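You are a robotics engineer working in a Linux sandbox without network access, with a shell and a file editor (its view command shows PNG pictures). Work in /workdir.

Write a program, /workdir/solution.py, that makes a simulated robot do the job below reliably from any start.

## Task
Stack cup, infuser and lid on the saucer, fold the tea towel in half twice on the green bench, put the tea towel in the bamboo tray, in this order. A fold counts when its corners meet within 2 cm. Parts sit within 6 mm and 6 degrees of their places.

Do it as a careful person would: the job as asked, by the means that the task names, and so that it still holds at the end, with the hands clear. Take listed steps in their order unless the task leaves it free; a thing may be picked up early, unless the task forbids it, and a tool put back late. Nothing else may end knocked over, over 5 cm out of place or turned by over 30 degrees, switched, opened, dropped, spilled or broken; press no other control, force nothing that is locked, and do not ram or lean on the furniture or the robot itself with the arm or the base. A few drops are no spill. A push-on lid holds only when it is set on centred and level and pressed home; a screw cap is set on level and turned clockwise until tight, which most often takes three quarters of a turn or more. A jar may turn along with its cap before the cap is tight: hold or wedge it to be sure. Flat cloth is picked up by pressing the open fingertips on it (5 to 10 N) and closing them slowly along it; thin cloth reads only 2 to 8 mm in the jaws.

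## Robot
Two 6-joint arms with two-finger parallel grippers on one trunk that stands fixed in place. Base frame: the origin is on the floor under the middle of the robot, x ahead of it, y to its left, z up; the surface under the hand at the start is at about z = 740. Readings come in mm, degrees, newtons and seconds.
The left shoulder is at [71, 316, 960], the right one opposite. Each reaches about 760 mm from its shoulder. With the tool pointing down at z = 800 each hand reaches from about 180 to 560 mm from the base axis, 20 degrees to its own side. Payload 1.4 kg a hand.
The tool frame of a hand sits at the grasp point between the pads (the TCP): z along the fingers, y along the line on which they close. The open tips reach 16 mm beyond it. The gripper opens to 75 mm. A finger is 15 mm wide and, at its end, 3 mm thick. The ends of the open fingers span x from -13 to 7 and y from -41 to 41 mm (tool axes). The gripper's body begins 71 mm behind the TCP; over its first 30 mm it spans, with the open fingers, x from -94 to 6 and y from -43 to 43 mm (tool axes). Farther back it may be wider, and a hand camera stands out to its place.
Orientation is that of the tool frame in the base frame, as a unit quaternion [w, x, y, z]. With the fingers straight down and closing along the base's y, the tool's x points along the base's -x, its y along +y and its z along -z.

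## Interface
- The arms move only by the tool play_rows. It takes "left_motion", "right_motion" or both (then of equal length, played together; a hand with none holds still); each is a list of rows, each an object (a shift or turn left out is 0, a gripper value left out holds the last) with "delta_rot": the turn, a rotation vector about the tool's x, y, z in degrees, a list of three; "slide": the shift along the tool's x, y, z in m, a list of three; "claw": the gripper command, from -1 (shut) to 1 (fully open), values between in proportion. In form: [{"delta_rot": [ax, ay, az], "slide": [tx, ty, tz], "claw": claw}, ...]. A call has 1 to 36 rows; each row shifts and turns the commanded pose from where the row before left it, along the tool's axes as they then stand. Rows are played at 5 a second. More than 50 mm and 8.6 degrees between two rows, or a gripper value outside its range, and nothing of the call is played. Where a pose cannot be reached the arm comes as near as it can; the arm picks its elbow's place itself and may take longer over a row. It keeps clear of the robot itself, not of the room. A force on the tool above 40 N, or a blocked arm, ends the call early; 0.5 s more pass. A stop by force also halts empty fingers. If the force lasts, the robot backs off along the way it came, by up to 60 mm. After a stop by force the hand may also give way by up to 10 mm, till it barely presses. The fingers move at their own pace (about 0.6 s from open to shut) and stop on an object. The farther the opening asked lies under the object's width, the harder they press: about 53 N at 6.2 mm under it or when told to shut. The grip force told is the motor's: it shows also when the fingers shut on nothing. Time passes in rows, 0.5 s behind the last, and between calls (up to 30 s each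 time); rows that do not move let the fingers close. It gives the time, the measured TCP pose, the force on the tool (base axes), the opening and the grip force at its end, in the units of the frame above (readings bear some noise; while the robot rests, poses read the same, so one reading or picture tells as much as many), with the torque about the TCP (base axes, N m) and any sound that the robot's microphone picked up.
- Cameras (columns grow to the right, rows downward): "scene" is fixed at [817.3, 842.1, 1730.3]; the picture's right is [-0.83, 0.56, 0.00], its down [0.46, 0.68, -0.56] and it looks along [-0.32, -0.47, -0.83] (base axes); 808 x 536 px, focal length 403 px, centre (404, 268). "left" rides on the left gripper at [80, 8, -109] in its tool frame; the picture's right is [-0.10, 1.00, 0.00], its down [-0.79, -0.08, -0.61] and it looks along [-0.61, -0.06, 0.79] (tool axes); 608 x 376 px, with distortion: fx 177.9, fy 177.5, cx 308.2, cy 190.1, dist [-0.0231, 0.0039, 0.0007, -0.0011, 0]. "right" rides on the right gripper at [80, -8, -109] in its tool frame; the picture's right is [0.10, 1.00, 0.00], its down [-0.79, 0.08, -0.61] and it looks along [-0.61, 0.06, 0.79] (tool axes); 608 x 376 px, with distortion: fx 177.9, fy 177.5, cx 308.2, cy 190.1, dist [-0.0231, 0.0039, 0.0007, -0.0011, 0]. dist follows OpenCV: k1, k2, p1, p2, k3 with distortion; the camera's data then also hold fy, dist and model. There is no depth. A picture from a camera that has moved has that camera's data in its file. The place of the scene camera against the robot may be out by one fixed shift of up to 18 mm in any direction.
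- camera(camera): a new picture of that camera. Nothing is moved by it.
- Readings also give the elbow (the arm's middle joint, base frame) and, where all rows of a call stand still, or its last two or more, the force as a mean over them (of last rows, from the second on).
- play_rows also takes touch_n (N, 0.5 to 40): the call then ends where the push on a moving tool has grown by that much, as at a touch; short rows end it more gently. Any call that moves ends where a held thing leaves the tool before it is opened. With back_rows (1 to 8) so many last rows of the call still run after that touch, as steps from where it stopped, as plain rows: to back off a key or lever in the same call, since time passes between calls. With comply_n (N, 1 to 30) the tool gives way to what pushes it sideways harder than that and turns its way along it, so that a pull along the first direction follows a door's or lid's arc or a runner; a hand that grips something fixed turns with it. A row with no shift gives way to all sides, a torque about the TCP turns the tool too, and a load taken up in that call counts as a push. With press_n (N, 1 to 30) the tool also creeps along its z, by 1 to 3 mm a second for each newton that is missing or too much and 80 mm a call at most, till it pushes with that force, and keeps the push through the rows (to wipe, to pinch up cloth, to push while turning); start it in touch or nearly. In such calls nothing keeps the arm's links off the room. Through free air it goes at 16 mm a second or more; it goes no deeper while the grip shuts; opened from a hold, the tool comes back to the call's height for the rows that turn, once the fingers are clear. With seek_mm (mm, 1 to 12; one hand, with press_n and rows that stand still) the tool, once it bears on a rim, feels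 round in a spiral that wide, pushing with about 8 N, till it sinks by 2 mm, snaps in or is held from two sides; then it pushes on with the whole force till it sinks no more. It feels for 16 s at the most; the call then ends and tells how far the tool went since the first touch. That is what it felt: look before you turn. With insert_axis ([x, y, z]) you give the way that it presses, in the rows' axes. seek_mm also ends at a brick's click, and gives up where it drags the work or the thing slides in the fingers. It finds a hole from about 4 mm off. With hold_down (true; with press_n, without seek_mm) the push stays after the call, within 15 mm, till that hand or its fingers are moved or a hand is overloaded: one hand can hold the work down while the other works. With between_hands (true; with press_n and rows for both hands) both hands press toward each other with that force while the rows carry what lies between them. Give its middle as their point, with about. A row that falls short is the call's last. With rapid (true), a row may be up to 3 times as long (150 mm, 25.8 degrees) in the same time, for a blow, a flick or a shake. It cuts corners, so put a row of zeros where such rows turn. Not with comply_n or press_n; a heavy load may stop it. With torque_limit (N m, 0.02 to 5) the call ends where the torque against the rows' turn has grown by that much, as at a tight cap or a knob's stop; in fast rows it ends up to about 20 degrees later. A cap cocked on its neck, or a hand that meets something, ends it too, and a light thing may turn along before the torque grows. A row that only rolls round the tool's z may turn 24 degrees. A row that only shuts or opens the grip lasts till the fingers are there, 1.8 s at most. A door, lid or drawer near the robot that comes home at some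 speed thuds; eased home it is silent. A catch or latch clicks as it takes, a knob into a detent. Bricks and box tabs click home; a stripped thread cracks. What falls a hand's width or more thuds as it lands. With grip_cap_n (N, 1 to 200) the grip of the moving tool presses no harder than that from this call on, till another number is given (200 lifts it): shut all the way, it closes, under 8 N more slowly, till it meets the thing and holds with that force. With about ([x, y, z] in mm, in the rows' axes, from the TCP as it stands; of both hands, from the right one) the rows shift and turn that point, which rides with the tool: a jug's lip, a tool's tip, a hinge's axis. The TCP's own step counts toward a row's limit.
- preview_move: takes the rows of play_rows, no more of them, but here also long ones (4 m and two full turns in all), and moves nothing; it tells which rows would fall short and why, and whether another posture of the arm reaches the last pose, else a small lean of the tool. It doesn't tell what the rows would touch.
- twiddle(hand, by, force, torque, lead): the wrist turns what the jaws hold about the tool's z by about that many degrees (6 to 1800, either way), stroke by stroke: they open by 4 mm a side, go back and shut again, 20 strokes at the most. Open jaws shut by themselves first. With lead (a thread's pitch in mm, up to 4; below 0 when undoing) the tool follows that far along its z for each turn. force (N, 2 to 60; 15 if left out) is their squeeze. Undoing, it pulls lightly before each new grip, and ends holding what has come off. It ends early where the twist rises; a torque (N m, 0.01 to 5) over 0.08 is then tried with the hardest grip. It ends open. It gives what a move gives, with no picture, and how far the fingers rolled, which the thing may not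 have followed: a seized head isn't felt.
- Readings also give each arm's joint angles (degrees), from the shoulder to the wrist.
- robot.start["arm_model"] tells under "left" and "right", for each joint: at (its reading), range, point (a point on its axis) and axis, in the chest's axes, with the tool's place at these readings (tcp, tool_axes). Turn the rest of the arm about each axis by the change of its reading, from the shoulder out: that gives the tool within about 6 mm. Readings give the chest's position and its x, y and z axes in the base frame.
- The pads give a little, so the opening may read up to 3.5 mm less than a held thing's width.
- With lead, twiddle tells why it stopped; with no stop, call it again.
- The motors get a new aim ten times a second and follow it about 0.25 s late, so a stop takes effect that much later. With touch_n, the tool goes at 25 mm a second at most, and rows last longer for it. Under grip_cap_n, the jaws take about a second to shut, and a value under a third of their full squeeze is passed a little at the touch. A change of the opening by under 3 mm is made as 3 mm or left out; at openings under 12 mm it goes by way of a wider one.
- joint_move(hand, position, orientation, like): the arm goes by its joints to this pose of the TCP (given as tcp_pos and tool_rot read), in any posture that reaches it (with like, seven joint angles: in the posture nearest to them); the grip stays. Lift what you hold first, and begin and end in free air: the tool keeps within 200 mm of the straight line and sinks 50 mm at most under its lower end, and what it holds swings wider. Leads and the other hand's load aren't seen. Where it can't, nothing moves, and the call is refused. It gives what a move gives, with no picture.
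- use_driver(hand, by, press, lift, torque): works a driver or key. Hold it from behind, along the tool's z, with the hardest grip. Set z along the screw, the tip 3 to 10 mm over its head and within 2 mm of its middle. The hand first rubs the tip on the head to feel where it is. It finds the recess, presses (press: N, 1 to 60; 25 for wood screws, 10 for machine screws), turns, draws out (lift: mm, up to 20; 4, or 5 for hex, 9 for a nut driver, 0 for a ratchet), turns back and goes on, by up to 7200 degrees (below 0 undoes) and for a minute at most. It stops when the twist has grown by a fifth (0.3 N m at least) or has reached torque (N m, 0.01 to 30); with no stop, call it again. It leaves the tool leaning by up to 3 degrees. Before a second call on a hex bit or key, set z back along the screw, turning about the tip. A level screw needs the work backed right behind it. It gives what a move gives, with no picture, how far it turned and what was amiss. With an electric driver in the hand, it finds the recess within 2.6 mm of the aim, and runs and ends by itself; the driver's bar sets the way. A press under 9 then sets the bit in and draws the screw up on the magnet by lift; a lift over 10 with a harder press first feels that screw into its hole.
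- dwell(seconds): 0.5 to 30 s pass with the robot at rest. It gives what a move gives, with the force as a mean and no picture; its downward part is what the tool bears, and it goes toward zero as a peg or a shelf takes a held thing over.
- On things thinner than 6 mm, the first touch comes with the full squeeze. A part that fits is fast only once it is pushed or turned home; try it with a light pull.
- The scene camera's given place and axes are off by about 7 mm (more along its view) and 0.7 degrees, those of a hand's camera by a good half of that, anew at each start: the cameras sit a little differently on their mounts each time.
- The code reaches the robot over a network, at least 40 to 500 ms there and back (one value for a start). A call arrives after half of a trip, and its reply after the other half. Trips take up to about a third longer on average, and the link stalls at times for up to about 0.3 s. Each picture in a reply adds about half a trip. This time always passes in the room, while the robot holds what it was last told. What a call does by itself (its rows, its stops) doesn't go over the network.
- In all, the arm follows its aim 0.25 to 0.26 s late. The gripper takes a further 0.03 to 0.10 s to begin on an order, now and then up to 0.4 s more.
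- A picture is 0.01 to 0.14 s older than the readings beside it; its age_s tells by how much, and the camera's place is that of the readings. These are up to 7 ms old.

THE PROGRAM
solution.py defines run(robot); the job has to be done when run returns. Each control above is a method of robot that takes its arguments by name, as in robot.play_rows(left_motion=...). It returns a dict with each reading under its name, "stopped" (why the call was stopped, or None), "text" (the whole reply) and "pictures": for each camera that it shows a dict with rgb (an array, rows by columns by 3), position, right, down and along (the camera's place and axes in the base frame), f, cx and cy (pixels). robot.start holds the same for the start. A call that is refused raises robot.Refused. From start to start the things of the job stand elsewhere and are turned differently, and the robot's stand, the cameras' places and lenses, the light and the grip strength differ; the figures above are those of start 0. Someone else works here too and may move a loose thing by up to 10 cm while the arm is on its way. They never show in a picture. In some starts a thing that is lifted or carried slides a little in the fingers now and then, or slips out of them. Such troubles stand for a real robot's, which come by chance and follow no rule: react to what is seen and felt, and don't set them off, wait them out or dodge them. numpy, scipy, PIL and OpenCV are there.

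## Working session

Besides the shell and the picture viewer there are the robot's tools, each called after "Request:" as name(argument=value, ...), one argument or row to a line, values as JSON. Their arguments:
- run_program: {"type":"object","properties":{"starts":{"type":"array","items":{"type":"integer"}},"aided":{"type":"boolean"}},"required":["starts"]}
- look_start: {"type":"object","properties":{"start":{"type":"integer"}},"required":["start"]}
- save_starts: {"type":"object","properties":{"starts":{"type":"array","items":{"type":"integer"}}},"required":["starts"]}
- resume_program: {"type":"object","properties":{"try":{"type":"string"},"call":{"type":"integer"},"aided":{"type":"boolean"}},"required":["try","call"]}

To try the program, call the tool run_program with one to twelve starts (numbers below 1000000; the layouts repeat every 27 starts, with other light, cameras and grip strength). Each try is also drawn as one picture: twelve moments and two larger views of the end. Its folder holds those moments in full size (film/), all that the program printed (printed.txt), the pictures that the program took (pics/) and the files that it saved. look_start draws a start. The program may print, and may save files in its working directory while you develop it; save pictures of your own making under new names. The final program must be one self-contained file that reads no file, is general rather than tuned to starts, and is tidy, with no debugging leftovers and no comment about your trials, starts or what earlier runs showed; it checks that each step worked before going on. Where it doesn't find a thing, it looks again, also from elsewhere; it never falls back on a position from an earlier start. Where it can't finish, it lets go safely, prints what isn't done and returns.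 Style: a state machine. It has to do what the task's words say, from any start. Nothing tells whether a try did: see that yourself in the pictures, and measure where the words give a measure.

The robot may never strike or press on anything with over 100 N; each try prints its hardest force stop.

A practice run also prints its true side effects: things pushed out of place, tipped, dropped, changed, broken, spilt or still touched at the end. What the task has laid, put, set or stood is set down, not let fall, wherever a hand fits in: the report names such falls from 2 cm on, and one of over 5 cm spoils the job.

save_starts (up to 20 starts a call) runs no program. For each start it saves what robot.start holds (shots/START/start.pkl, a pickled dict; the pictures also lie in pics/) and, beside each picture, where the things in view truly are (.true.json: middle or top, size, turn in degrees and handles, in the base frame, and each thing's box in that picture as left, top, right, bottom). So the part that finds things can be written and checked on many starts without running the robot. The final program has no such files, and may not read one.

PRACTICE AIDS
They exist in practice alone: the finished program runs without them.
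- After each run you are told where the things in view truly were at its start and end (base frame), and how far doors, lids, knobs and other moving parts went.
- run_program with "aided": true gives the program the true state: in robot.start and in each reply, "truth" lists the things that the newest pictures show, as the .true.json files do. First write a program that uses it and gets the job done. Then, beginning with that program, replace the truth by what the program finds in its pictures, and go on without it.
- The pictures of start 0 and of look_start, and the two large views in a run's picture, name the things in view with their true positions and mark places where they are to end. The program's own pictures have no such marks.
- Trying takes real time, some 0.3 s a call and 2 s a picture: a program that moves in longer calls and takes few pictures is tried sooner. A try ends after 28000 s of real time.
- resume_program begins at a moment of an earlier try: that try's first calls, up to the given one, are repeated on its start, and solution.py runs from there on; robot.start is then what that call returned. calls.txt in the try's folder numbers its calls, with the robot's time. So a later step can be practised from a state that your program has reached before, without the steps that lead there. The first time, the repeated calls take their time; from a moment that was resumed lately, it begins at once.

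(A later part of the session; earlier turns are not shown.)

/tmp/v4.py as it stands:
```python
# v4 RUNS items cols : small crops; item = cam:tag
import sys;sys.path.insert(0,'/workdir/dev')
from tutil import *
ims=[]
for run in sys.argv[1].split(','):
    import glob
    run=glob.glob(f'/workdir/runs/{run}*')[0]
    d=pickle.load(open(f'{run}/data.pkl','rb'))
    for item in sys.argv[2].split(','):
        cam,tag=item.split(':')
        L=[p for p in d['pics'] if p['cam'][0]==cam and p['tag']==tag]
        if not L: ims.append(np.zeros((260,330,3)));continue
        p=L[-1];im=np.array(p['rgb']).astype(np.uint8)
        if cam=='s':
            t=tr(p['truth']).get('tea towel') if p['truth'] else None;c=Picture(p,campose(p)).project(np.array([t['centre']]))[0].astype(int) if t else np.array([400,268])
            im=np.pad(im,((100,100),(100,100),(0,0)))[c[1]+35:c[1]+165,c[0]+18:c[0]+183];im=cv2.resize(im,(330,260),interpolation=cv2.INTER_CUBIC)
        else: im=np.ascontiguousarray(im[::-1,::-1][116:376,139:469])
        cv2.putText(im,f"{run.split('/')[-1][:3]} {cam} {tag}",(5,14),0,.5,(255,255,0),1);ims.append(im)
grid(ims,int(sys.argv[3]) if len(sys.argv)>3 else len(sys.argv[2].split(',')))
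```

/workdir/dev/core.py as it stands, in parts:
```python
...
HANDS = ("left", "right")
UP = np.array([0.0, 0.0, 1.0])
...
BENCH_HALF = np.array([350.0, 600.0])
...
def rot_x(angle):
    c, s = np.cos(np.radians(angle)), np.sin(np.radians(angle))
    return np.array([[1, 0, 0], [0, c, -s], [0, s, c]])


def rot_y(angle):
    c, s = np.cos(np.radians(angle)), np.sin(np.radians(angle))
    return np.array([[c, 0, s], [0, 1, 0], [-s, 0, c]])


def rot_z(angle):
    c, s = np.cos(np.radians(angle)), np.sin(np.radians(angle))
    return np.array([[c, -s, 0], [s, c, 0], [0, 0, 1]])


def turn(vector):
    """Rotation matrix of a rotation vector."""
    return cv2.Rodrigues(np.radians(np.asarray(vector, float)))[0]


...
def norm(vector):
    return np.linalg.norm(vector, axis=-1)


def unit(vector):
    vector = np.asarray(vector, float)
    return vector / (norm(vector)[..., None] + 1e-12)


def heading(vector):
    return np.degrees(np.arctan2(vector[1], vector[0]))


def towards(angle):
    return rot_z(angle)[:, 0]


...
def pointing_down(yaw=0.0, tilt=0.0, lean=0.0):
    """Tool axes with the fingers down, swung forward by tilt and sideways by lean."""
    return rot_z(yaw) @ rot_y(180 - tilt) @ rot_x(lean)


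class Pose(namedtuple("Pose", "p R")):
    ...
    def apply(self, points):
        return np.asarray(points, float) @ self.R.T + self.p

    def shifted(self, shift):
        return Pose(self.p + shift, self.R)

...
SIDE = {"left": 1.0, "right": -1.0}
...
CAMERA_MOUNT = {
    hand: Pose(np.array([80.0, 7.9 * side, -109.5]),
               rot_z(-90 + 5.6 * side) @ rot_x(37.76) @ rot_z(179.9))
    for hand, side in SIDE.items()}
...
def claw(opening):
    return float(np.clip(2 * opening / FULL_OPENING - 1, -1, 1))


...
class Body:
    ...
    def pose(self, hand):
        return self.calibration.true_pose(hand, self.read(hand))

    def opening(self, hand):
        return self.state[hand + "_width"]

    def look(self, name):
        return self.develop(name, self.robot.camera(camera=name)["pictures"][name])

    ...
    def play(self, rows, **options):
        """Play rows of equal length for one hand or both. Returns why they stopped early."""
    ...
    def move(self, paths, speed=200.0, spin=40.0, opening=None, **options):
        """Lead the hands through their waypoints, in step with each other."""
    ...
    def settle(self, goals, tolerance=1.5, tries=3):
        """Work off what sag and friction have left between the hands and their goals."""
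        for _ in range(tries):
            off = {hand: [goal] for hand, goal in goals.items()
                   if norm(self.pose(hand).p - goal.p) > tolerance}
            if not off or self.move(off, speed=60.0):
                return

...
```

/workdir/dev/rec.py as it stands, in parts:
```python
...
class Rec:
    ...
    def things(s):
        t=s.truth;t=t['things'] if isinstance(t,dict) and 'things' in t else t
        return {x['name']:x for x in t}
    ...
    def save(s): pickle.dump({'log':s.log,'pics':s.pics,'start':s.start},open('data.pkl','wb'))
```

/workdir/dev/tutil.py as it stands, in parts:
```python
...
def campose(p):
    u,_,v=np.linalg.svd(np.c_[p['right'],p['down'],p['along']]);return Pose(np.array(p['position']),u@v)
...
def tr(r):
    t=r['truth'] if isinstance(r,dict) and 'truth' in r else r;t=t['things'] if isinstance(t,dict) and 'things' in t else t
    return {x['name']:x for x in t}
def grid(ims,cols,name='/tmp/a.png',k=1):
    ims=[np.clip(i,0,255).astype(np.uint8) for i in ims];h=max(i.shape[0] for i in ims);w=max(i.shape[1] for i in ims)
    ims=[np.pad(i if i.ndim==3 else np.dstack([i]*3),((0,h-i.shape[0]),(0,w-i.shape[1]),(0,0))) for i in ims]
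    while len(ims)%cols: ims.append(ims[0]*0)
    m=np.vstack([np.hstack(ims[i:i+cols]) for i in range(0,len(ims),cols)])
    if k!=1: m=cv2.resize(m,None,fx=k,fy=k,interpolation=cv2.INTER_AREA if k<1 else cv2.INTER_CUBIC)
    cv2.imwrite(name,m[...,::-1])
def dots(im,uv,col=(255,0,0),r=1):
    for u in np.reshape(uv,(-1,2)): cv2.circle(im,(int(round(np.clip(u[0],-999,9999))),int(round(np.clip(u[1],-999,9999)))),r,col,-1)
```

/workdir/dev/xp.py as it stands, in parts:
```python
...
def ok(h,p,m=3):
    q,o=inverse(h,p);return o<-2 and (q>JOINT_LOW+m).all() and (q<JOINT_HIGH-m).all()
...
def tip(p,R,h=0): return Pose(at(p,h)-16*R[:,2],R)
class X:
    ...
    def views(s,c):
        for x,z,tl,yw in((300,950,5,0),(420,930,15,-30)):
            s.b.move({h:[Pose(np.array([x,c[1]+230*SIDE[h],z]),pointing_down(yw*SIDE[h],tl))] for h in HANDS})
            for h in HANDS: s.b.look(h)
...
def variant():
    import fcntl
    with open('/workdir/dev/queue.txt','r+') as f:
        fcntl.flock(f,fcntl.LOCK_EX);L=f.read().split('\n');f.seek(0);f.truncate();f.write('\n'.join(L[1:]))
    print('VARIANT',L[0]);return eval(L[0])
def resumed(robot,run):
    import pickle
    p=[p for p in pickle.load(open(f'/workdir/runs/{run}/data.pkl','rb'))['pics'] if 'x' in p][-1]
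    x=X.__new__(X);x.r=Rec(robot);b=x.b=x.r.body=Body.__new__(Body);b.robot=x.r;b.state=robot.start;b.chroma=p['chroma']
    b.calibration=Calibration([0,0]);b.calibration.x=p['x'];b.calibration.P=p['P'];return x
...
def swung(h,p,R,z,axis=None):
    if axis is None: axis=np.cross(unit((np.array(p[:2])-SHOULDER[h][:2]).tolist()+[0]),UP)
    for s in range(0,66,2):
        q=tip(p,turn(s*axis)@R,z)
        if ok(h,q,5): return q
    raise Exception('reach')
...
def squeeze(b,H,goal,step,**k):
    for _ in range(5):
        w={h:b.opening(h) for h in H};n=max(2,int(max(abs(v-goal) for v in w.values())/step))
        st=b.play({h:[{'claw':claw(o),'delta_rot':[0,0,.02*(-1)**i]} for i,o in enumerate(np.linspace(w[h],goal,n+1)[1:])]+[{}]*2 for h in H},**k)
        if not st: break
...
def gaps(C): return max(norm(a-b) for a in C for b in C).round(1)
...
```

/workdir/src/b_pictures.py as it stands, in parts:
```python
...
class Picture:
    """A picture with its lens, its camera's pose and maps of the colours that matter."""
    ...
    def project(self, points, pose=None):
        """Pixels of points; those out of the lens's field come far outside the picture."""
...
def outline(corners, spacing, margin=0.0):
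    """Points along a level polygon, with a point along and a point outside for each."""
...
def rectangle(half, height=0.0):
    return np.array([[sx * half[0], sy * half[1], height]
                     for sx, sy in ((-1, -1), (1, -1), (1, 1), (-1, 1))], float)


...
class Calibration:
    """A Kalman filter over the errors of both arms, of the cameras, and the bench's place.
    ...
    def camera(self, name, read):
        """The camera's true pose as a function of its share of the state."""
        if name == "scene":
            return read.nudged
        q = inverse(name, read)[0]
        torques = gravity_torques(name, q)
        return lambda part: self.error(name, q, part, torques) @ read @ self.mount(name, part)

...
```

```bash
cd /workdir
cat > dev/xq.py <<'E'
from xp import *
def I(a): return np.round(np.asarray(a)).astype(int).tolist()
def corners(x,tag,*cams):
    r=x.r;r.tag=tag;x.b.look('scene');t=r.things().get('tea towel')
    for h in cams:
        x.b.look(h);t=t or r.things().get('tea towel')
    x.t=t
    return np.array(t['own_corners'])
def pinch3(x,G,W,F,step,above=60):
    b,r=x.b,x.r;H=list(G);up=lambda d:{h:G[h].shifted(d*UP) for h in H}
    b.move({h:[up(above)[h],up(12)[h]] for h in H},opening=W);b.settle(up(10),1.0);b.move({h:[up(4)[h]] for h in H},speed=40)
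    ax={'insert_axis':(-UP@G[H[0]].R).tolist()}
    b.play({h:[{}]*6 for h in H},press_n=F,**ax)
    squeeze(b,H,0,step,press_n=F,**ax)
    return [b.opening(h) for h in H]
def f1(x,W=48,F=7,step=10,inset=40):
    b,r=x.b,x.r
    C=C0=corners(x,'start');c=C.mean(0);x.views(c)
    bench=b.calibration.bench.p;edge=bench[0]-350;wall=bench[1]-258
    ex=unit(C[1]+C[2]-C[0]-C[3]);ex[2]=0;ey=np.cross(UP,ex);yaw=heading(ex)
    pts={'right':(C[0]+C[1])/2+inset*ey,'left':(C[2]+C[3])/2-inset*ey}
    w=pinch3(x,{h:tip(pts[h],pointing_down(yaw-90*SIDE[h],0)) for h in HANDS},W,F,step);C=corners(x,'pinched')
    s=f"F1 w{w} moved{I((C-C0)@ex)}"
    half=norm(pts['left']-pts['right'])/2;hang=138
    x0=max(edge+60,285);cy=wall+228+22
    P=lambda cx,y,z,yw,l=0:{h:swung(h,np.array([cx,y,0])+SIDE[h]*half*rot_z(yw)[:,1],rot_z(yw)@rot_y(l)@pointing_down(-90*SIDE[h],0),z) for h in HANDS}
    def go(L,**k):
        Q=[P(*a) for a in L];st=b.move({h:[q[h] for q in Q] for h in HANDS},**k)
        if st: print(st)
    e=x0+hang
    go([(c[0],c[1],60,yaw),(c[0]*.7+.3*(e-220),c[1],hang,yaw/2),(e-220,cy,hang+42,0)],speed=120);C=corners(x,'top');s+=f" hangz{I(C[:,2]-740)}"
    go([(e-130,cy,hang-2,0),(e-75,cy,.72*hang,0),(e-40,cy,.38*hang,0),(e-18,cy,18,0),(e,cy,10,0)],speed=120)
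    squeeze(b,HANDS,45,12)
    b.move({h:[b.pose(h).shifted(40*UP+np.array([15,0,0])),b.pose(h).shifted(130*UP)] for h in HANDS},speed=150)
    C=corners(x,'strip',*HANDS);print(f'[{len(r.log)}]',s,'-> top-bottom',I(C[0]-C[1]),I(C[3]-C[2]),x.t['top_z']);return C
def f2(x,C,W=75,step=3.75,u=35,tl=10,F=5,H=195,run=265,dx=0):
    b,r=x.b,x.r;h='right';wall=b.calibration.bench.p[1]-258;C0=C
    A=(C[0]+C[1])/2;B=(C[2]+C[3])/2;ey=unit(B-A);ey[2]=0;ex=np.cross(ey,UP);yaw=heading(ex)
    m=(A+B)/2+u*ex;R=pointing_down(yaw,tl)
    b.move({'left':[Pose(np.array([400,m[1]+330,930.]),pointing_down(-70,35))],'right':[swung(h,m,R,100)]})
    w=pinch3(x,{h:tip(m,R)},W,F,step);C=corners(x,'pinched2',h);s=f"F2 w{w} moved{I((C-C0)@ey)}"
    v0=max(0,wall+65+run-m[1])
    P=lambda v,z,l=0,k=1:swung(h,m+v*ey+k*dx*ex,turn(l*ex)@R,z)
    b.move({h:[P(0,70,k=0)]},speed=100);C=corners(x,'part2');s+=f" at70{I((C-b.pose(h).p)@ey)}"
    b.move({h:[P(v0*.4,140,k=.5),P(v0,H)]},speed=100);b.settle({h:P(v0,H)},3);C=corners(x,'top2','left')
    k=run/265
    b.move({h:[P(v0-55*k,H-3),P(v0-120*k,.9*H),P(v0-178*k,.68*H,5),P(v0-222*k,.38*H,12),P(v0-245*k,.15*H,20),P(v0-255*k,12,20),P(v0-run,10,20)]},speed=100)
    squeeze(b,[h],45,10);end=b.pose(h)
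    b.move({h:[end.shifted(45*UP-10*ey),end.shifted(120*UP+60*ey)]},speed=150)
    C=corners(x,'fold2',*HANDS);print(f'[{len(r.log)}]',s,'->',I((C-C.mean(0))[:,:2]),'GAP',gaps(C),x.t['top_z']);return C,ex,ey
def bite(x,h,inner,out,R,W,F=7):
    b=x.b;G=tip(inner+W/2*out,R)
    b.move({h:[G.shifted(70*UP),G.shifted(18*UP)]},opening=W);b.settle({h:G.shifted(16*UP)},1.0);b.move({h:[G.shifted(8*UP)]},speed=40)
    ax={'insert_axis':(-UP@R).tolist()}
    b.play({h:[{}]*6},press_n=F,**ax)
    for _ in range(5):
        w=b.opening(h);n=max(2,int(w/5));d=(-out*w/2/n)@R/1000
        st=b.play({h:[{'claw':claw(o),'slide':d.tolist(),'delta_rot':[0,0,.02*(-1)**i]} for i,o in enumerate(np.linspace(w,0,n+1)[1:])]+[{}]*2},press_n=F,**ax)
        if not st: break
    return b.opening(h)
def carry(x,C,ex,ey,u=65,a=32,lean=0,H=250):
    b,r=x.b,x.r;h='right';tray=b.calibration.bench.p+[-150,-370,0];c=C.mean(0);e=(C-c)@ey
    R=turn(lean*ex)@pointing_down(heading(ex),0);p=c+u*ex+(e.min()-a)*ey;W=min(75,e.max()-e.min()+a+12)
    R=swung(h,p+W/2*ey,R,0,ey*-1).R
    w=bite(x,h,p,ey,R,W);C=corners(x,'bite',*HANDS);s=f"CARRY w{w} gap{gaps(C)}"
    P=lambda q,z,yw=0:swung(h,q,rot_z(yw)@R,z)
    b.move({h:[P(p-10*ey,60),P(p-60*ey,150),P(p-150*ey,H)]},speed=120);C=corners(x,'hang','left');s+=f" hang{gaps(C)}"
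    T=lambda v:np.array([tray[0]-144+v,tray[1]+u-78,0]);yw=-90-heading(ex)
    b.move({h:[P((p-150*ey+T(30))/2,H,yw/2),P(T(20),H,yw)]},speed=120);C=corners(x,'over')
    b.move({h:[P(T(30),205,yw),P(T(90),180,yw),P(T(160),130,yw),P(T(205),70,yw),P(T(222),30,yw),P(T(230),18,yw)]},speed=100);C=corners(x,'laid',h)
    squeeze(b,[h],36,8);end=b.pose(h)
    b.move({h:[end.shifted(-50*end.R[:,2]),end.shifted(150*UP+np.array([-80,0,0]))]},speed=120)
    C=corners(x,'end',h);print(f'[{len(r.log)}]',s,'->',I((C-C.mean(0))[:,:2]),'GAP',gaps(C),x.t['top_z'],x.t['lies_open'],'outline',I((np.array(x.t['corners'])-tray)[:,:2]))
E
cat > solution.py <<'E'
import sys;sys.path.insert(0,'/workdir/dev')
from xq import *
def run(robot):
    x=X(robot)
    try: carry(x,*f2(x,f1(x)))
    finally: x.r.save()
E
```

```text
(no output)
```

Request:
run_program(
  starts=[0,12,10,5],
  aided=true,
)

```text
start 0: the program ran to its end; ended at 113 s after 64 calls; force stops 0; side effects: none; picture: runs/026_start0/film.png
truly, at the start (base frame, mm): saucer middle [477.0, 398.0, 748.0], turned -87.0 degrees; infuser cup middle [308.0, 425.0, 776.0], turned 109.0 degrees; steel infuser middle [432.0, 558.0, 769.0], turned 110.0 degrees; cup lid middle [693.0, 327.0, 755.0], turned -67.0 degrees; tea towel middle [421.0, 46.0, 741.0], its own corners [[256.0, -173.0, 741.0], [566.0, -190.0, 741.0], [589.0, 267.0, 741.0], [275.0, 281.0, 743.0]], 99% lying open; green bench top [595.0, 50.0, 740.0], turned -90.0 degrees; linen tray top [445.0, -320.0, 745.0], turned -90.0 degrees; bamboo tray middle [445.0, -320.0, 755.0], turned -90.0 degrees
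truly, at the end (base frame, mm): saucer middle [477.0, 398.0, 748.0], turned -87.0 degrees; infuser cup middle [308.0, 425.0, 776.0], turned 109.0 degrees; steel infuser middle [432.0, 558.0, 769.0], turned 110.0 degrees; cup lid middle [693.0, 327.0, 755.0], turned -67.0 degrees; tea towel middle [441.0, -347.0, 758.0], its own corners [[381.0, -382.0, 746.0], [538.0, -300.0, 751.0], [564.0, -304.0, 747.0], [567.0, -263.0, 754.0]], 26% lying open; green bench top [595.0, 50.0, 740.0], turned -90.0 degrees; linen tray top [445.0, -320.0, 745.0], turned -90.0 degrees; bamboo tray middle [445.0, -320.0, 755.0], turned -90.0 degrees
[21] F1 w[2.1, 2.3] moved[14, -17, -18, 15] hangz[33, 32, 29, 30] -> top-bottom [-2, 1, 1] [-7, -2, 3] 756.0
[42] F2 w[4.7] moved[31, 31, -24, -44] at70[-167, -168, 196, 166] -> [[1, -16], [17, -3], [1, 30], [-19, -12]] GAP 46.5 781.0
[64] CARRY w4.7 gap48.6 hang274.3 -> [[-132, -70], [26, 12], [52, 8], [54, 49]] GAP 221.0 783.0 0.26 outline [[-96, -110], [125, -76], [118, 57], [-132, 37]]

start 12: the program ran to its end; ended at 96 s after 62 calls; force stops 0; side effects: none; picture: runs/026_start12/film.png
truly, at the start (base frame, mm): saucer middle [291.0, 284.0, 748.0], turned -21.0 degrees; infuser cup middle [503.0, 393.0, 776.0], turned -175.0 degrees; steel infuser middle [667.0, 73.0, 769.0], turned 131.0 degrees; cup lid middle [657.0, 306.0, 755.0], turned 75.0 degrees; tea towel middle [390.0, -107.0, 741.0], its own corners [[239.0, -336.0, 741.0], [549.0, -333.0, 741.0], [543.0, 124.0, 741.0], [229.0, 118.0, 743.0]], 99% lying open; green bench top [545.0, -100.0, 740.0], turned -90.0 degrees; linen tray top [395.0, -470.0, 745.0], turned -90.0 degrees
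truly, at the end (base frame, mm): saucer middle [291.0, 284.0, 748.0], turned -21.0 degrees; infuser cup middle [503.0, 393.0, 776.0], turned -175.0 degrees; steel infuser middle [667.0, 73.0, 769.0], turned 131.0 degrees; cup lid middle [657.0, 306.0, 755.0], turned 75.0 degrees; tea towel middle [422.0, -483.0, 754.0], its own corners [[472.0, -479.0, 746.0], [487.0, -439.0, 760.0], [511.0, -436.0, 746.0], [531.0, -403.0, 746.0]], 25% lying open; green bench top [545.0, -100.0, 740.0], turned -90.0 degrees; linen tray top [395.0, -470.0, 745.0], turned -90.0 degrees; bamboo tray middle [395.0, -470.0, 755.0], turned -90.0 degrees
[21] F1 w[1.9, 2.4] moved[16, -16, -18, 16] hangz[19, 51, 46, 14] -> top-bottom [-38, 1, 0] [-39, -1, 2] 757.0
[41] F2 w[4.3] moved[40, 36, -40, -44] at70[-164, -169, 169, 164] -> [[-16, -12], [25, 2], [10, 6], [-19, 4]] GAP 44.0 764.0
[62] CARRY w4.6 gap37.8 hang85.8 -> [[-28, -40], [-13, 0], [11, 3], [31, 36]] GAP 96.2 784.0 0.25 outline [[134, -82], [149, 63], [-58, 77], [-70, -95]]

start 10: the program ran to its end; ended at 104 s after 66 calls; force stops 0; side effects: none; picture: runs/026_start10/film.png
truly, at the start (base frame, mm): saucer middle [479.0, 338.0, 748.0], turned -84.0 degrees; infuser cup middle [338.0, 399.0, 776.0], turned -90.0 degrees; steel infuser middle [713.0, 211.0, 769.0], turned -85.0 degrees; cup lid middle [514.0, 471.0, 755.0], turned -59.0 degrees; tea towel middle [443.0, 15.0, 741.0], its own corners [[304.0, -222.0, 741.0], [614.0, -203.0, 741.0], [584.0, 254.0, 741.0], [271.0, 232.0, 743.0]], 99% lying open; green bench top [595.0, 0.0, 740.0], turned -90.0 degrees; linen tray top [445.0, -370.0, 745.0], turned -90.0 degrees; bamboo tray middle [445.0, -370.0, 755.0], turned -90.0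 degrees
truly, at the end (base frame, mm): saucer middle [479.0, 338.0, 748.0], turned -84.0 degrees; infuser cup middle [338.0, 399.0, 776.0], turned -90.0 degrees; steel infuser middle [713.0, 211.0, 769.0], turned -85.0 degrees; cup lid middle [514.0, 471.0, 755.0], turned -59.0 degrees; tea towel middle [472.0, -402.0, 753.0], its own corners [[568.0, -332.0, 746.0], [580.0, -348.0, 746.0], [584.0, -329.0, 746.0], [565.0, -311.0, 746.0]], 24% lying open; green bench top [595.0, 0.0, 740.0], turned -90.0 degrees; linen tray top [445.0, -370.0, 745.0], turned -90.0 degrees; bamboo tray middle [445.0, -370.0, 755.0], turned -90.0 degrees
[23] F1 w[1.9, 2.1] moved[18, -14, -17, 18] hangz[31, 30, 29, 29] -> top-bottom [-3, 2, 1] [-3, -2, 3] 753.0
[44] F2 w[2.9] moved[40, 25, -27, -39] at70[-165, -182, 183, 168] -> [[-10, -16], [14, -8], [3, 22], [-7, 2]] GAP 40.2 772.0
[66] CARRY w8.0 gap44.2 hang41.4 -> [[-6, -2], [6, -18], [10, 1], [-9, 19]] GAP 39.9 784.0 0.24 outline [[-68, -113], [141, -88], [124, 60], [-100, 24]]

start 5: the program ran to its end; ended at 120 s after 63 calls; force stops 0; side effects: none; picture: runs/026_start5/film.png
truly, at the start (base frame, mm): saucer middle [473.0, 415.0, 748.0], turned -103.0 degrees; infuser cup middle [319.0, 376.0, 776.0], turned 65.0 degrees; steel infuser middle [652.0, 495.0, 769.0], turned -136.0 degrees; cup lid middle [688.0, 261.0, 755.0], turned -98.0 degrees; tea towel middle [427.0, 63.0, 741.0], its own corners [[295.0, -177.0, 741.0], [604.0, -150.0, 741.0], [561.0, 306.0, 741.0], [249.0, 275.0, 743.0]], 99% lying open; green bench top [595.0, 50.0, 740.0], turned -90.0 degrees; linen tray top [445.0, -320.0, 745.0], turned -90.0 degrees; bamboo tray middle [445.0, -320.0, 755.0], turned -90.0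 degrees
truly, at the end (base frame, mm): saucer middle [473.0, 415.0, 748.0], turned -103.0 degrees; infuser cup middle [319.0, 376.0, 776.0], turned 65.0 degrees; steel infuser middle [652.0, 495.0, 769.0], turned -136.0 degrees; cup lid middle [688.0, 261.0, 755.0], turned -98.0 degrees; tea towel middle [476.0, -358.0, 757.0], its own corners [[537.0, -293.0, 746.0], [536.0, -313.0, 746.0], [577.0, -268.0, 746.0], [535.0, -256.0, 746.0]], 23% lying open; green bench top [595.0, 50.0, 740.0], turned -90.0 degrees; linen tray top [445.0, -320.0, 745.0], turned -90.0 degrees; bamboo tray middle [445.0, -320.0, 755.0], turned -90.0 degrees
[21] F1 w[1.9, 2.2] moved[12, -19, -19, 16] hangz[30, 28, 34, 35] -> top-bottom [-1, 1, 1] [-5, -2, 3] 756.0
[41] F2 w[3.3] moved[35, 35, -25, -52] at70[-168, -169, 192, 162] -> [[21, -3], [33, 14], [-23, 12], [-30, -24]] GAP 74.7 772.0
[63] CARRY w6.3 gap62.2 hang61.1 -> [[-9, -10], [-10, -30], [31, 14], [-11, 26]] GAP 60.9 791.0 0.23 outline [[-72, -116], [111, -100], [128, 54], [-70, 32]]
```

```bash
cd /workdir; python3 /tmp/v4.py 026_start10,026_start5 s:strip,l:top2,s:fold2,l:hang,s:end 5; grep -n "lean\|P(" runs/021_start0/solution.py | head -20; cat runs/021_start0/printed.txt | cut -c1-170 | tail -8;  cat runs/022_start0/printed.txt | cut -c1-170 | tail -8
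```

```text
8:        h='left';a,W=V['a'],V['W'];R=turn(V['lean']*ex)@pointing_down(yaw,V['tl'])
21:        b.move({h:[P(20,.96),P(45,.93),P(70,.93),P(90,.93)]},speed=100);r.show('top',h);x.towel('top',*HANDS)
22:        b.move({h:[P(115,.93),P(135,.93),P(155,.93),P(170,.95),P(180,.97,12)]},speed=100);r.show('down',h);x.towel('down',*HANDS)
bite 34.046362221772085 [-421.9 -422.8   23.6   28.3]
[11] top t=66.3 real=61 | l [434.2  53.1 937.8] F=[-5.0, 2.6, -1.1] w=2.6 g=42.3 
[14] top [[356, -171, 743], [360, -172, 741], [388, 73, 921], [377, 77, 932]] 951.0 0.28 d01,32,03,12 [  4.6  16.1 312.5 305.3]
[15] down t=72.4 real=90 | l [ 427.  -129.5  765.1] F=[4.2, -4.3, 1.6] w=2.6 g=42.3 
[18] down [[356, -171, 743], [360, -172, 741], [375, -121, 749], [368, -113, 753]] 790.0 0.25 d01,32,03,12 [ 4.6 11.4 60.1 53.8]
[21] open [[356, -171, 743], [360, -172, 741], [385, -118, 765], [367, -129, 780]] 785.0 0.25 d01,32,03,12 [ 4.6 25.9 57.  64.2]
[22] up t=78.9 real=118 | l [ 428.8 -155.1  767.4] F=[-1.3, 1.8, 1.8] w=24.7 g=0.2 
[25] fold2 [[355, -172, 742], [359, -172, 741], [392, -133, 773], [368, -175, 788]] 795.0 0.25 d01,32,03,12 [ 4.1 50.6 47.9 60.3]
bite 37.22175361138676 [-419.3 -419.1   36.9   35.6]
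[11] top t=66.5 real=58 | l [458.5  48.1 934.6] F=[-4.5, 3.0, -2.1] w=5.5 g=34.0 
[14] top [[356, -174, 743], [360, -174, 741], [400, 91, 896], [386, 92, 902]] 943.0 0.29 d01,32,03,12 [  4.5  15.3 311.3 309.6]
[15] down t=72.6 real=85 | l [ 452.8 -131.7  769.8] F=[-0.1, 0.6, 2.0] w=5.5 g=33.7 
[18] down [[359, -174, 743], [363, -174, 741], [423, -87, 745], [376, -119, 781]] 781.0 0.25 d01,32,03,12 [  4.5  67.3  69.  105.8]
[21] open [[359, -172, 743], [363, -173, 741], [412, -89, 745], [373, -176, 761]] 774.0 0.25 d01,32,03,12 [ 4.6 96.7 23.2 97.3]
[22] up t=88.2 real=134 | l [ 454.  -148.   771.4] F=[-0.6, 2.7, 4.1] w=25.5 g=0.1 
[25] fold2 [[357, -172, 743], [361, -172, 741], [411, -90, 746], [370, -179, 749]] 774.0 0.26 d01,32,03,12 [ 4.5 98.  15.9 96.2]
```

View /tmp/a.png

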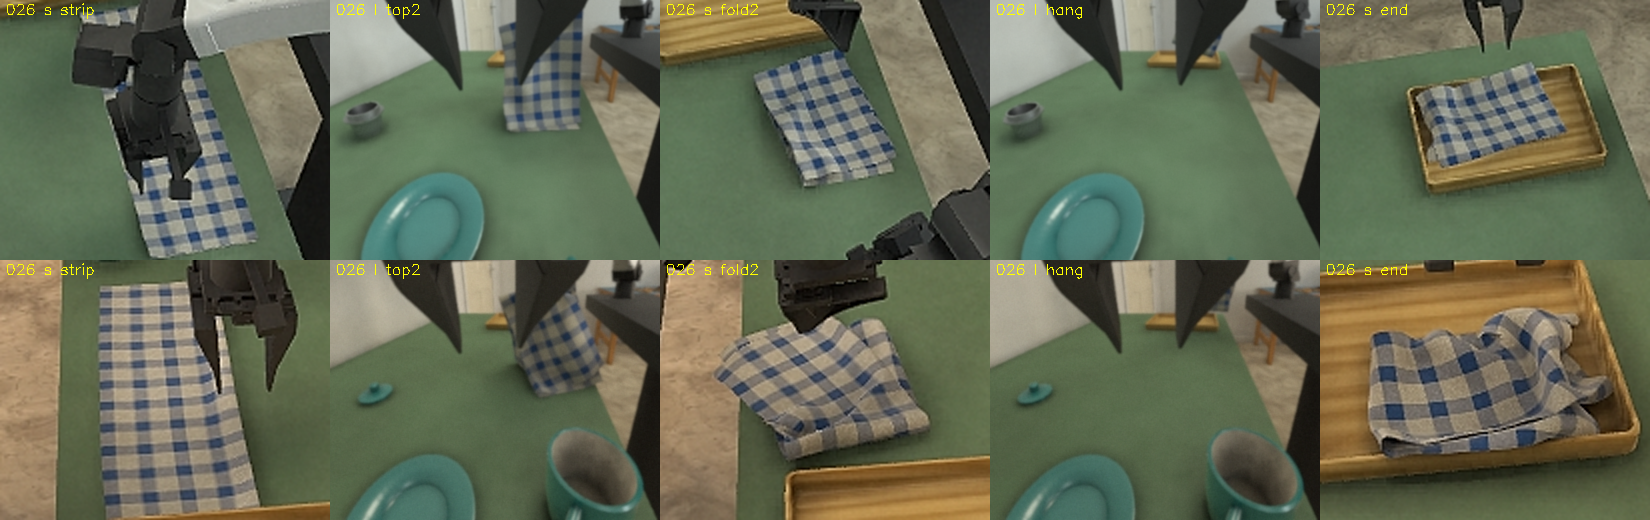

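```bash
cd /workdir; cat > /tmp/c.py <<'E'
import sys;sys.path.insert(0,'/workdir/dev')
from tutil import *
ims=[]
for run in ['026_start12','026_start0']:
    d=pickle.load(open(f'/workdir/runs/{run}/data.pkl','rb'))
    for i,p in enumerate(d['pics'][:7]):
        print(run,p['cam'],p['tag'],p['x'][48:51],np.sqrt(np.diag(p['P']))[48:51])
    for i in (3,4):
        p=d['pics'][i];x=d['pics'][5]['x'];cal=Calibration([0,0]);cal.x=x;h=p['cam']
        read=Pose(np.array(p['state'][h+'_tcp_pos']),campose(p).R@CAMERA_MOUNT[h].R.T)
        pic=Picture(p,cal.camera(h,read)(x[cal.PART[h]]));im=np.array(p['rgb']).copy()
        T=tr(d['pics'][0]['truth']);C=np.array(T['tea towel']['own_corners'])
        dots(im,pic.project(outline(C,20)[0]),r=1);dots(im,pic.project(cal.bench.apply(outline(rectangle(BENCH_HALF),30)[0])),(255,255,0))
        ims.append(im)
    print(T['green bench'])
grid(ims,2)
E
python3 /tmp/c.py
```

```text
026_start12 scene start [534.86 -95.93   0.06] [7.07 6.1  0.37]
026_start12 left start [534.76 -95.95   0.06] [7.06 6.1  0.36]
026_start12 right start [533.27 -96.9    0.12] [6.95 5.74 0.35]
026_start12 left start [532.86 -97.56   0.13] [6.9  5.52 0.32]
026_start12 right start [532.18 -97.08   0.19] [6.81 5.38 0.3 ]
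026_start12 scene pinched [531.97 -96.34   0.19] [6.8  5.34 0.3 ]
026_start12 scene top [531.94 -96.34   0.19] [6.8  5.33 0.3 ]
{'name': 'green bench', 'top': [545.0, -100.0, 740.0], 'size': [1180.0, 680.0], 'yaw': -90.0}
026_start0 scene start [600.58  50.41   0.18] [7.44 5.99 0.39]
026_start0 left start [600.34  50.33   0.18] [7.41 5.98 0.38]
026_start0 right start [599.42  51.19   0.17] [7.08 5.8  0.35]
026_start0 left start [598.31  49.68   0.07] [6.86 5.55 0.32]
026_start0 right start [598.63  51.07   0.04] [6.82 5.47 0.31]
026_start0 scene pinched [598.3   50.37   0.01] [6.79 5.37 0.31]
026_start0 scene top [598.28  50.34   0.  ] [6.78 5.37 0.31]
{'name': 'green bench', 'top': [595.0, 50.0, 740.0], 'size': [1180.0, 680.0], 'yaw': -90.0}
```

View /tmp/a.png

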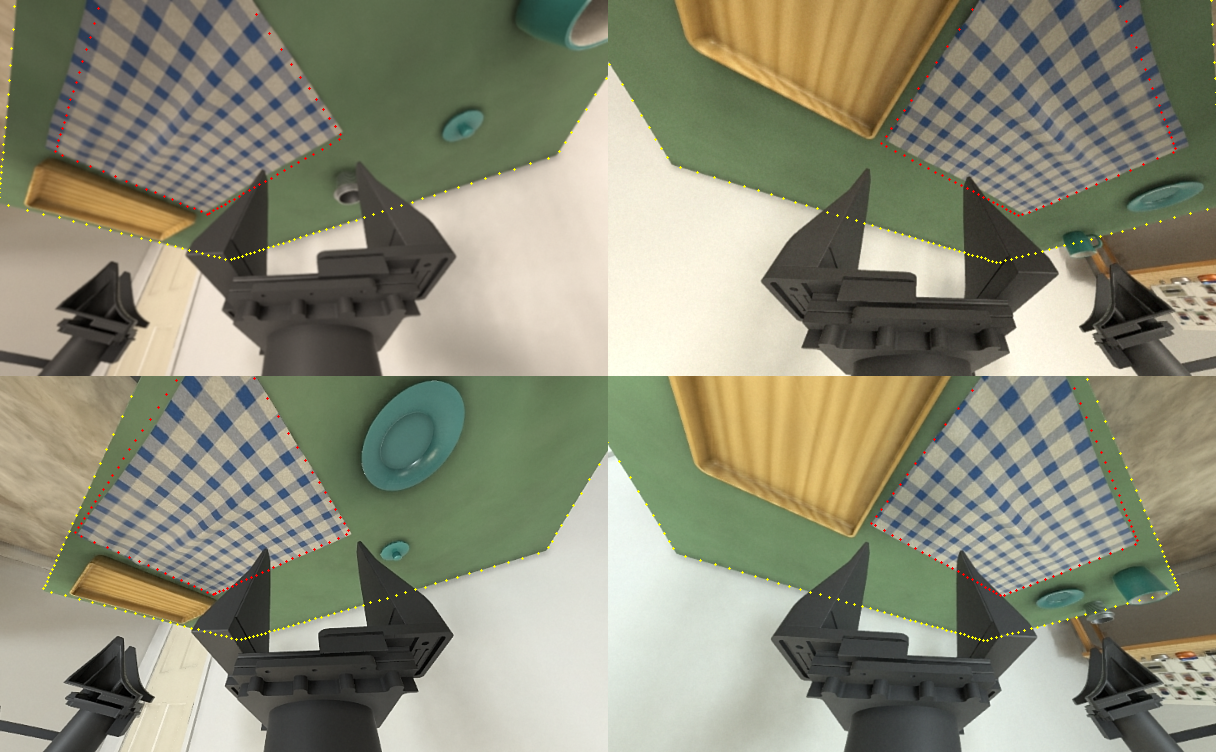

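```bash
cd /workdir
cat > /tmp/r.py <<'E'
import sys;sys.path.insert(0,'/workdir/dev')
from xp import *
for x in (300,360,400):
  for y in (-400,-150,0,100):
    s=f'x{x} y{y}: '
    for l in (0,20,40,60,75):
        z=[z for z in range(0,520,10) if ok('right',tip([x,y],rot_x(l)@pointing_down(0,0),z),4)]
        z2=[z for z in range(0,520,10) if ok('right',tip([x,y],rot_x(l)@pointing_down(0,25),z),4)]
        s+=f' l{l}:{max(z) if z else None}/{max(z2) if z2 else None}'
    print(s)
E
python3 /tmp/r.py
```

```text
x300 y-400:  l0:250/350 l20:210/310 l40:150/250 l60:40/160 l75:None/20
x300 y-150:  l0:250/350 l20:290/400 l40:320/450 l60:340/510 l75:310/510
x300 y0:  l0:210/300 l20:310/390 l40:400/480 l60:500/510 l75:510/510
x300 y100:  l0:140/240 l20:270/360 l40:390/460 l60:490/510 l75:510/510
x360 y-400:  l0:240/360 l20:200/320 l40:130/270 l60:None/180 l75:None/10
x360 y-150:  l0:230/350 l20:280/400 l40:310/450 l60:330/510 l75:310/510
x360 y0:  l0:180/300 l20:280/380 l40:360/470 l60:460/510 l75:510/510
x360 y100:  l0:40/220 l20:230/340 l40:340/430 l60:450/510 l75:510/510
x400 y-400:  l0:220/350 l20:180/320 l40:110/280 l60:None/200 l75:None/None
x400 y-150:  l0:220/340 l20:260/390 l40:290/440 l60:310/510 l75:300/510
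x400 y0:  l0:140/280 l20:250/370 l40:340/450 l60:430/510 l75:510/510
x400 y100:  l0:None/190 l20:170/310 l40:300/410 l60:410/500 l75:500/510
```

```bash
cd /workdir; python3 - <<'E'
s=open('dev/xq.py').read()
s=s.replace("""    return np.array(t['own_corners'])
""","""    for k in range(len(r.pics)-1,-1,-1):
        g=r.pics[k].get('truth');g=g and {a['name']:a for a in (g['things'] if isinstance(g,dict) else g)}.get('green bench')
        if g: break
    return x.b.calibration.bench.apply(np.array(t['own_corners'])-g['top'])
""").replace("C=C0=corners(x,'start');c=C.mean(0);x.views(c)","x.views(corners(x,'start').mean(0));C=C0=corners(x,'start');c=C.mean(0)").replace("cy=wall+228+22","cy=wall+228+40")
s+='''
def zfold(x,C,u=72,a=35,tl=25,H=400,lead=25,top=200,low=16,over=0,s0=20):
    b,r=x.b,x.r;h='right'
    A=(C[0]+C[1])/2;B=(C[2]+C[3])/2;ey=unit(B-A);ey[2]=0;ex=np.cross(ey,UP);yaw=heading(ex)
    p=A+u*ex+a*ey;R=pointing_down(yaw,tl);L=norm(B-A)-a
    b.move({'left':[Pose(np.array([480,B[1]+130,930.]),pointing_down(-100,30))],'right':[swung(h,p,R,100)]})
    w=bite(x,h,p,-ey,R,a+10);C=corners(x,'bite',h);s=f"Z w{w} bite{I((C[:2]-b.pose(h).p)@ey)}"
    def P(v,z,l=0):
        for k in range(0,70,2):
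            for dt in (0,5,10,15):
                q=tip(p+v*ey,turn((l+k)*ex)@pointing_down(yaw,tl+dt),z)
                if ok(h,q,5): return q
        raise Exception(('reach',v,z))
    b.move({h:[P(0,40),P(s0*.3,150),P(s0*.6,280),P(s0,H)]},speed=120);C=corners(x,'hang','left');s+=f" hang{I(C[2:]-at(p,0))}"
    f=s0+L-H+10
    b.move({h:[P(f+lead+30,H-8),P(f+lead+(L-310),310),P(f+lead+(L-top),top)]},speed=120);C=corners(x,'half','left');s+=f" half{I(C[2:]-at(p,0))}"
    foot=(C[2]+C[3])/2;v=(foot-p)@ey+a-over;dx=((foot-p)@ex+u)*ex;c=(foot-p)@ey+(L+a)/2;rad=c-v
    Q=lambda ang,k,z=0:P(c-k*rad*np.cos(np.radians(ang)),z+k*rad*np.sin(np.radians(ang))).shifted(dx*(1-ang/90))
    b.move({h:[Q(75,.97),Q(55,.95),Q(35,.95),Q(18,.96),Q(0,.97,low+8),Q(0,1,low)]},speed=100);C=corners(x,'down',h,'left');s+=f" down{I((C-C.mean(0))[:,:2])}"
    squeeze(b,[h],40,8);end=b.pose(h)
    b.move({h:[end.shifted(-50*end.R[:,2]),end.shifted(130*UP)]},speed=120)
    C=corners(x,'fold2',*HANDS);print(f'[{len(r.log)}]',s,'->',I((C-C.mean(0))[:,:2]),'GAP',gaps(C),x.t['top_z']);return C,ex,ey
'''
open('dev/xq.py','w').write(s)
E
cat > solution.py <<'E'
import sys;sys.path.insert(0,'/workdir/dev')
from xq import *
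def run(robot):
    x=resumed(robot,'008_start0');V=variant()
    try: zfold(x,corners(x,'start'),**V)
    finally: x.r.save()
E
printf 'dict(H=390)\n' > dev/queue.txt
```

```text
(no output)
```

Request:
resume_program(
  try="008_start0",
  call=34,
  aided=true,
)

```text
start 0: the program ran to its end; ended at 87 s after 26 calls; force stops 0; side effects: none; picture: runs/027_start0/film.png
truly, at the start (base frame, mm): saucer middle [477.0, 398.0, 748.0], turned -87.0 degrees; infuser cup middle [308.0, 425.0, 776.0], turned 109.0 degrees; steel infuser middle [432.0, 558.0, 769.0], turned 110.0 degrees; cup lid middle [693.0, 327.0, 755.0], turned -67.0 degrees; tea towel middle [421.0, 46.0, 741.0], its own corners [[256.0, -173.0, 741.0], [566.0, -190.0, 741.0], [589.0, 267.0, 741.0], [275.0, 281.0, 743.0]], 99% lying open; green bench top [595.0, 50.0, 740.0], turned -90.0 degrees; linen tray top [445.0, -320.0, 745.0], turned -90.0 degrees; bamboo tray middle [445.0, -320.0, 755.0], turned -90.0 degrees
truly, at the end (base frame, mm): saucer middle [477.0, 398.0, 748.0], turned -87.0 degrees; infuser cup middle [308.0, 425.0, 776.0], turned 109.0 degrees; steel infuser middle [432.0, 558.0, 769.0], turned 110.0 degrees; cup lid middle [693.0, 327.0, 755.0], turned -67.0 degrees; tea towel middle [450.0, 41.0, 748.0], its own corners [[386.0, -16.0, 745.0], [520.0, 86.0, 757.0], [383.0, -14.0, 741.0], [379.0, -44.0, 744.0]], 26% lying open; green bench top [595.0, 50.0, 740.0], turned -90.0 degrees; linen tray top [445.0, -320.0, 745.0], turned -90.0 degrees; bamboo tray middle [445.0, -320.0, 755.0], turned -90.0 degrees
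VARIANT dict(H=390)
[26] Z w3.1 bite[-35, -37] hang[[-49, 133, 1], [-55, 104, 4]] half[[-49, 133, 1], [-53, 103, 4]] down[[-28, -20], [102, 83], [-35, -17], [-39, -47]] -> [[-31, -19], [103, 83], [-34, -17], [-38, -47]] GAP 192.2 776.0
```

```bash
cd /workdir; python3 /tmp/v4.py 027 r:bite,s:hang,l:hang,s:half,l:half,s:down,r:down,l:down,s:fold2,r:fold2 5
```

```text
(no output)
```

View /tmp/a.png

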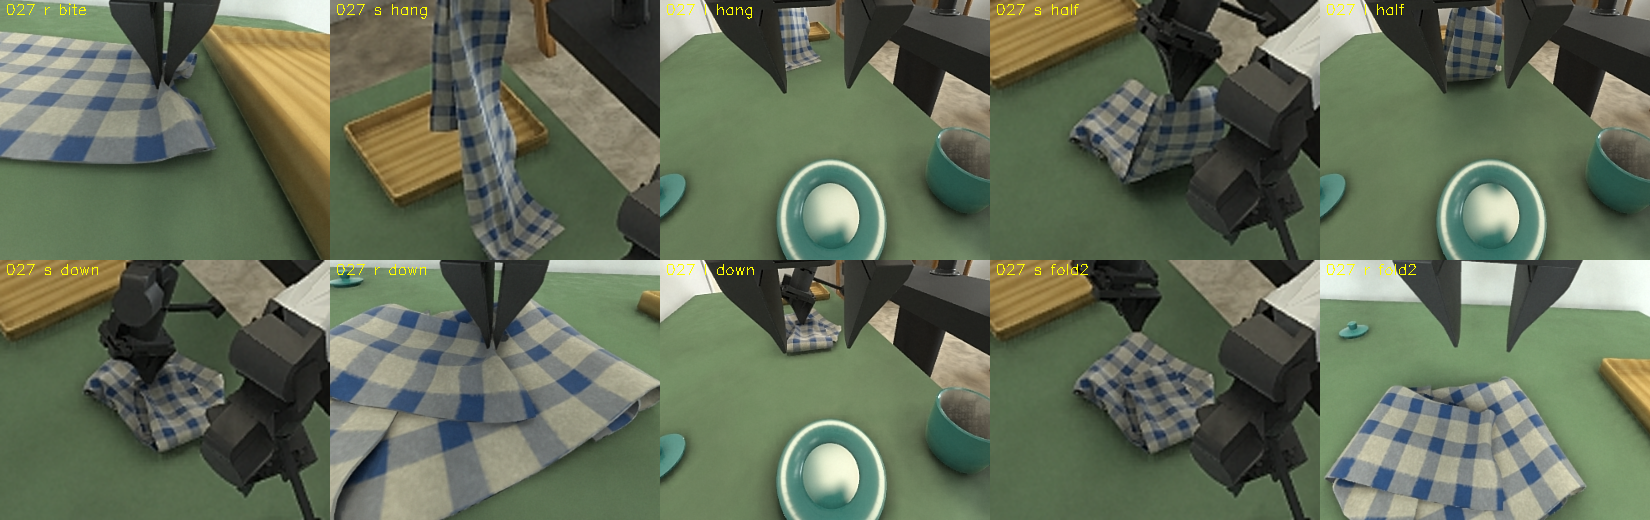

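```bash
cd /workdir
cat >> dev/xq.py <<'E'
def reach(h,p,R,z,ax,m=5):
    best=None
    across=np.cross(ax,UP)
    for l in sorted(range(-60,61,5),key=abs):
        for t in sorted(range(-30,31,5),key=abs):
            c=abs(l)*.4+abs(t)+1e-3*(l*l+t*t)
            if best and c>=best[0]: break
            q=tip(p,turn(l*ax)@turn(t*across)@R,z)
            if ok(h,q,m): best=(c,q,l,t);break
    if not best: raise Exception(('reach',h,p,z))
    LOG.append((h[0],best[2],best[3]));return best[1]
LOG=[]
def g1(x,W=48,F=7,step=10,inset=35,tn=10,tf=35,d=-1):
    b,r=x.b,x.r
    x.views(corners(x,'start').mean(0));C=C0=corners(x,'start');c=C.mean(0)
    bench=b.calibration.bench.p;edge=bench[0]-350;wall=bench[1]-258
    ex=unit(C[1]+C[2]-C[0]-C[3]);ex[2]=0;ey=np.cross(UP,ex);yaw=heading(ex)
    far,near=('left','right') if c[1]>-20 else ('right','left')
    pts={near:(C[0]+C[3])/2+inset*ex,far:(C[1]+C[2])/2-inset*ex};tl={near:tn,far:tf};sg={near:-1,far:1}
    G={h:tip(pts[h],pointing_down(yaw,tl[h])) for h in HANDS};print('far',far,[ok(h,G[h]) for h in HANDS])
    b.move({h:[reach(h,pts[h]+SIDE[h]*60*ey,G[h].R,120,ex)] for h in HANDS})
    w=pinch3(x,G,W,F,step);C=corners(x,'pinched')
    s=f"G1 w{w} moved{I((C-C0)@ey)}"
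    half=norm(pts['left']-pts['right'])/2+2;hang=210
    cx=max(edge+15,262)+inset+half
    P=lambda cx,y,z,yw:{h:reach(h,np.array([cx,y,0])+sg[h]*half*towards(yw),pointing_down(yw,tl[h]),z,towards(yw)) for h in HANDS}
    def go(L,**k):
        Q=[P(*a) for a in L];st=b.move({h:[q[h] for q in Q] for h in HANDS},**k)
        if st or 'reach' in r.last['text']: print(st,r.last['text'][:150])
    e=np.clip(-20,wall+150,wall+290)+d*114
    go([(c[0],c[1],60,yaw),((c[0]+cx)/2,c[1],hang-20,yaw/2),(cx,e-d*(hang+82),hang+42,0)],speed=120);C=corners(x,'top');s+=f" hangz{I(C[:,2]-740)}"
    go([(cx,e-d*(hang-8),hang-2,0),(cx,e-d*.54*hang,.72*hang,0),(cx,e-d*.26*hang,.38*hang,0),(cx,e-d*18,18,0),(cx,e,10,0)],speed=120)
    squeeze(b,HANDS,45,12)
    b.move({h:[b.pose(h).shifted(40*UP+np.array([0,d*15,0])),reach(h,b.pose(h).p+[0,SIDE[h]*60,0],pointing_down(0,tl[h]),130,ex)] for h in HANDS},speed=150)
    C=corners(x,'half',*HANDS);print(f'[{len(r.log)}]',s,'->',I(C[0]-C[3]),I(C[1]-C[2]),x.t['top_z'],I(C[:,:2]));print([l for l in LOG if l[2]]);return C
E
cat > solution.py <<'E'
import sys;sys.path.insert(0,'/workdir/dev')
from xq import *
def run(robot):
    x=X(robot)
    try: g1(x)
    finally: x.r.save()
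E
```

```text
(no output)
```

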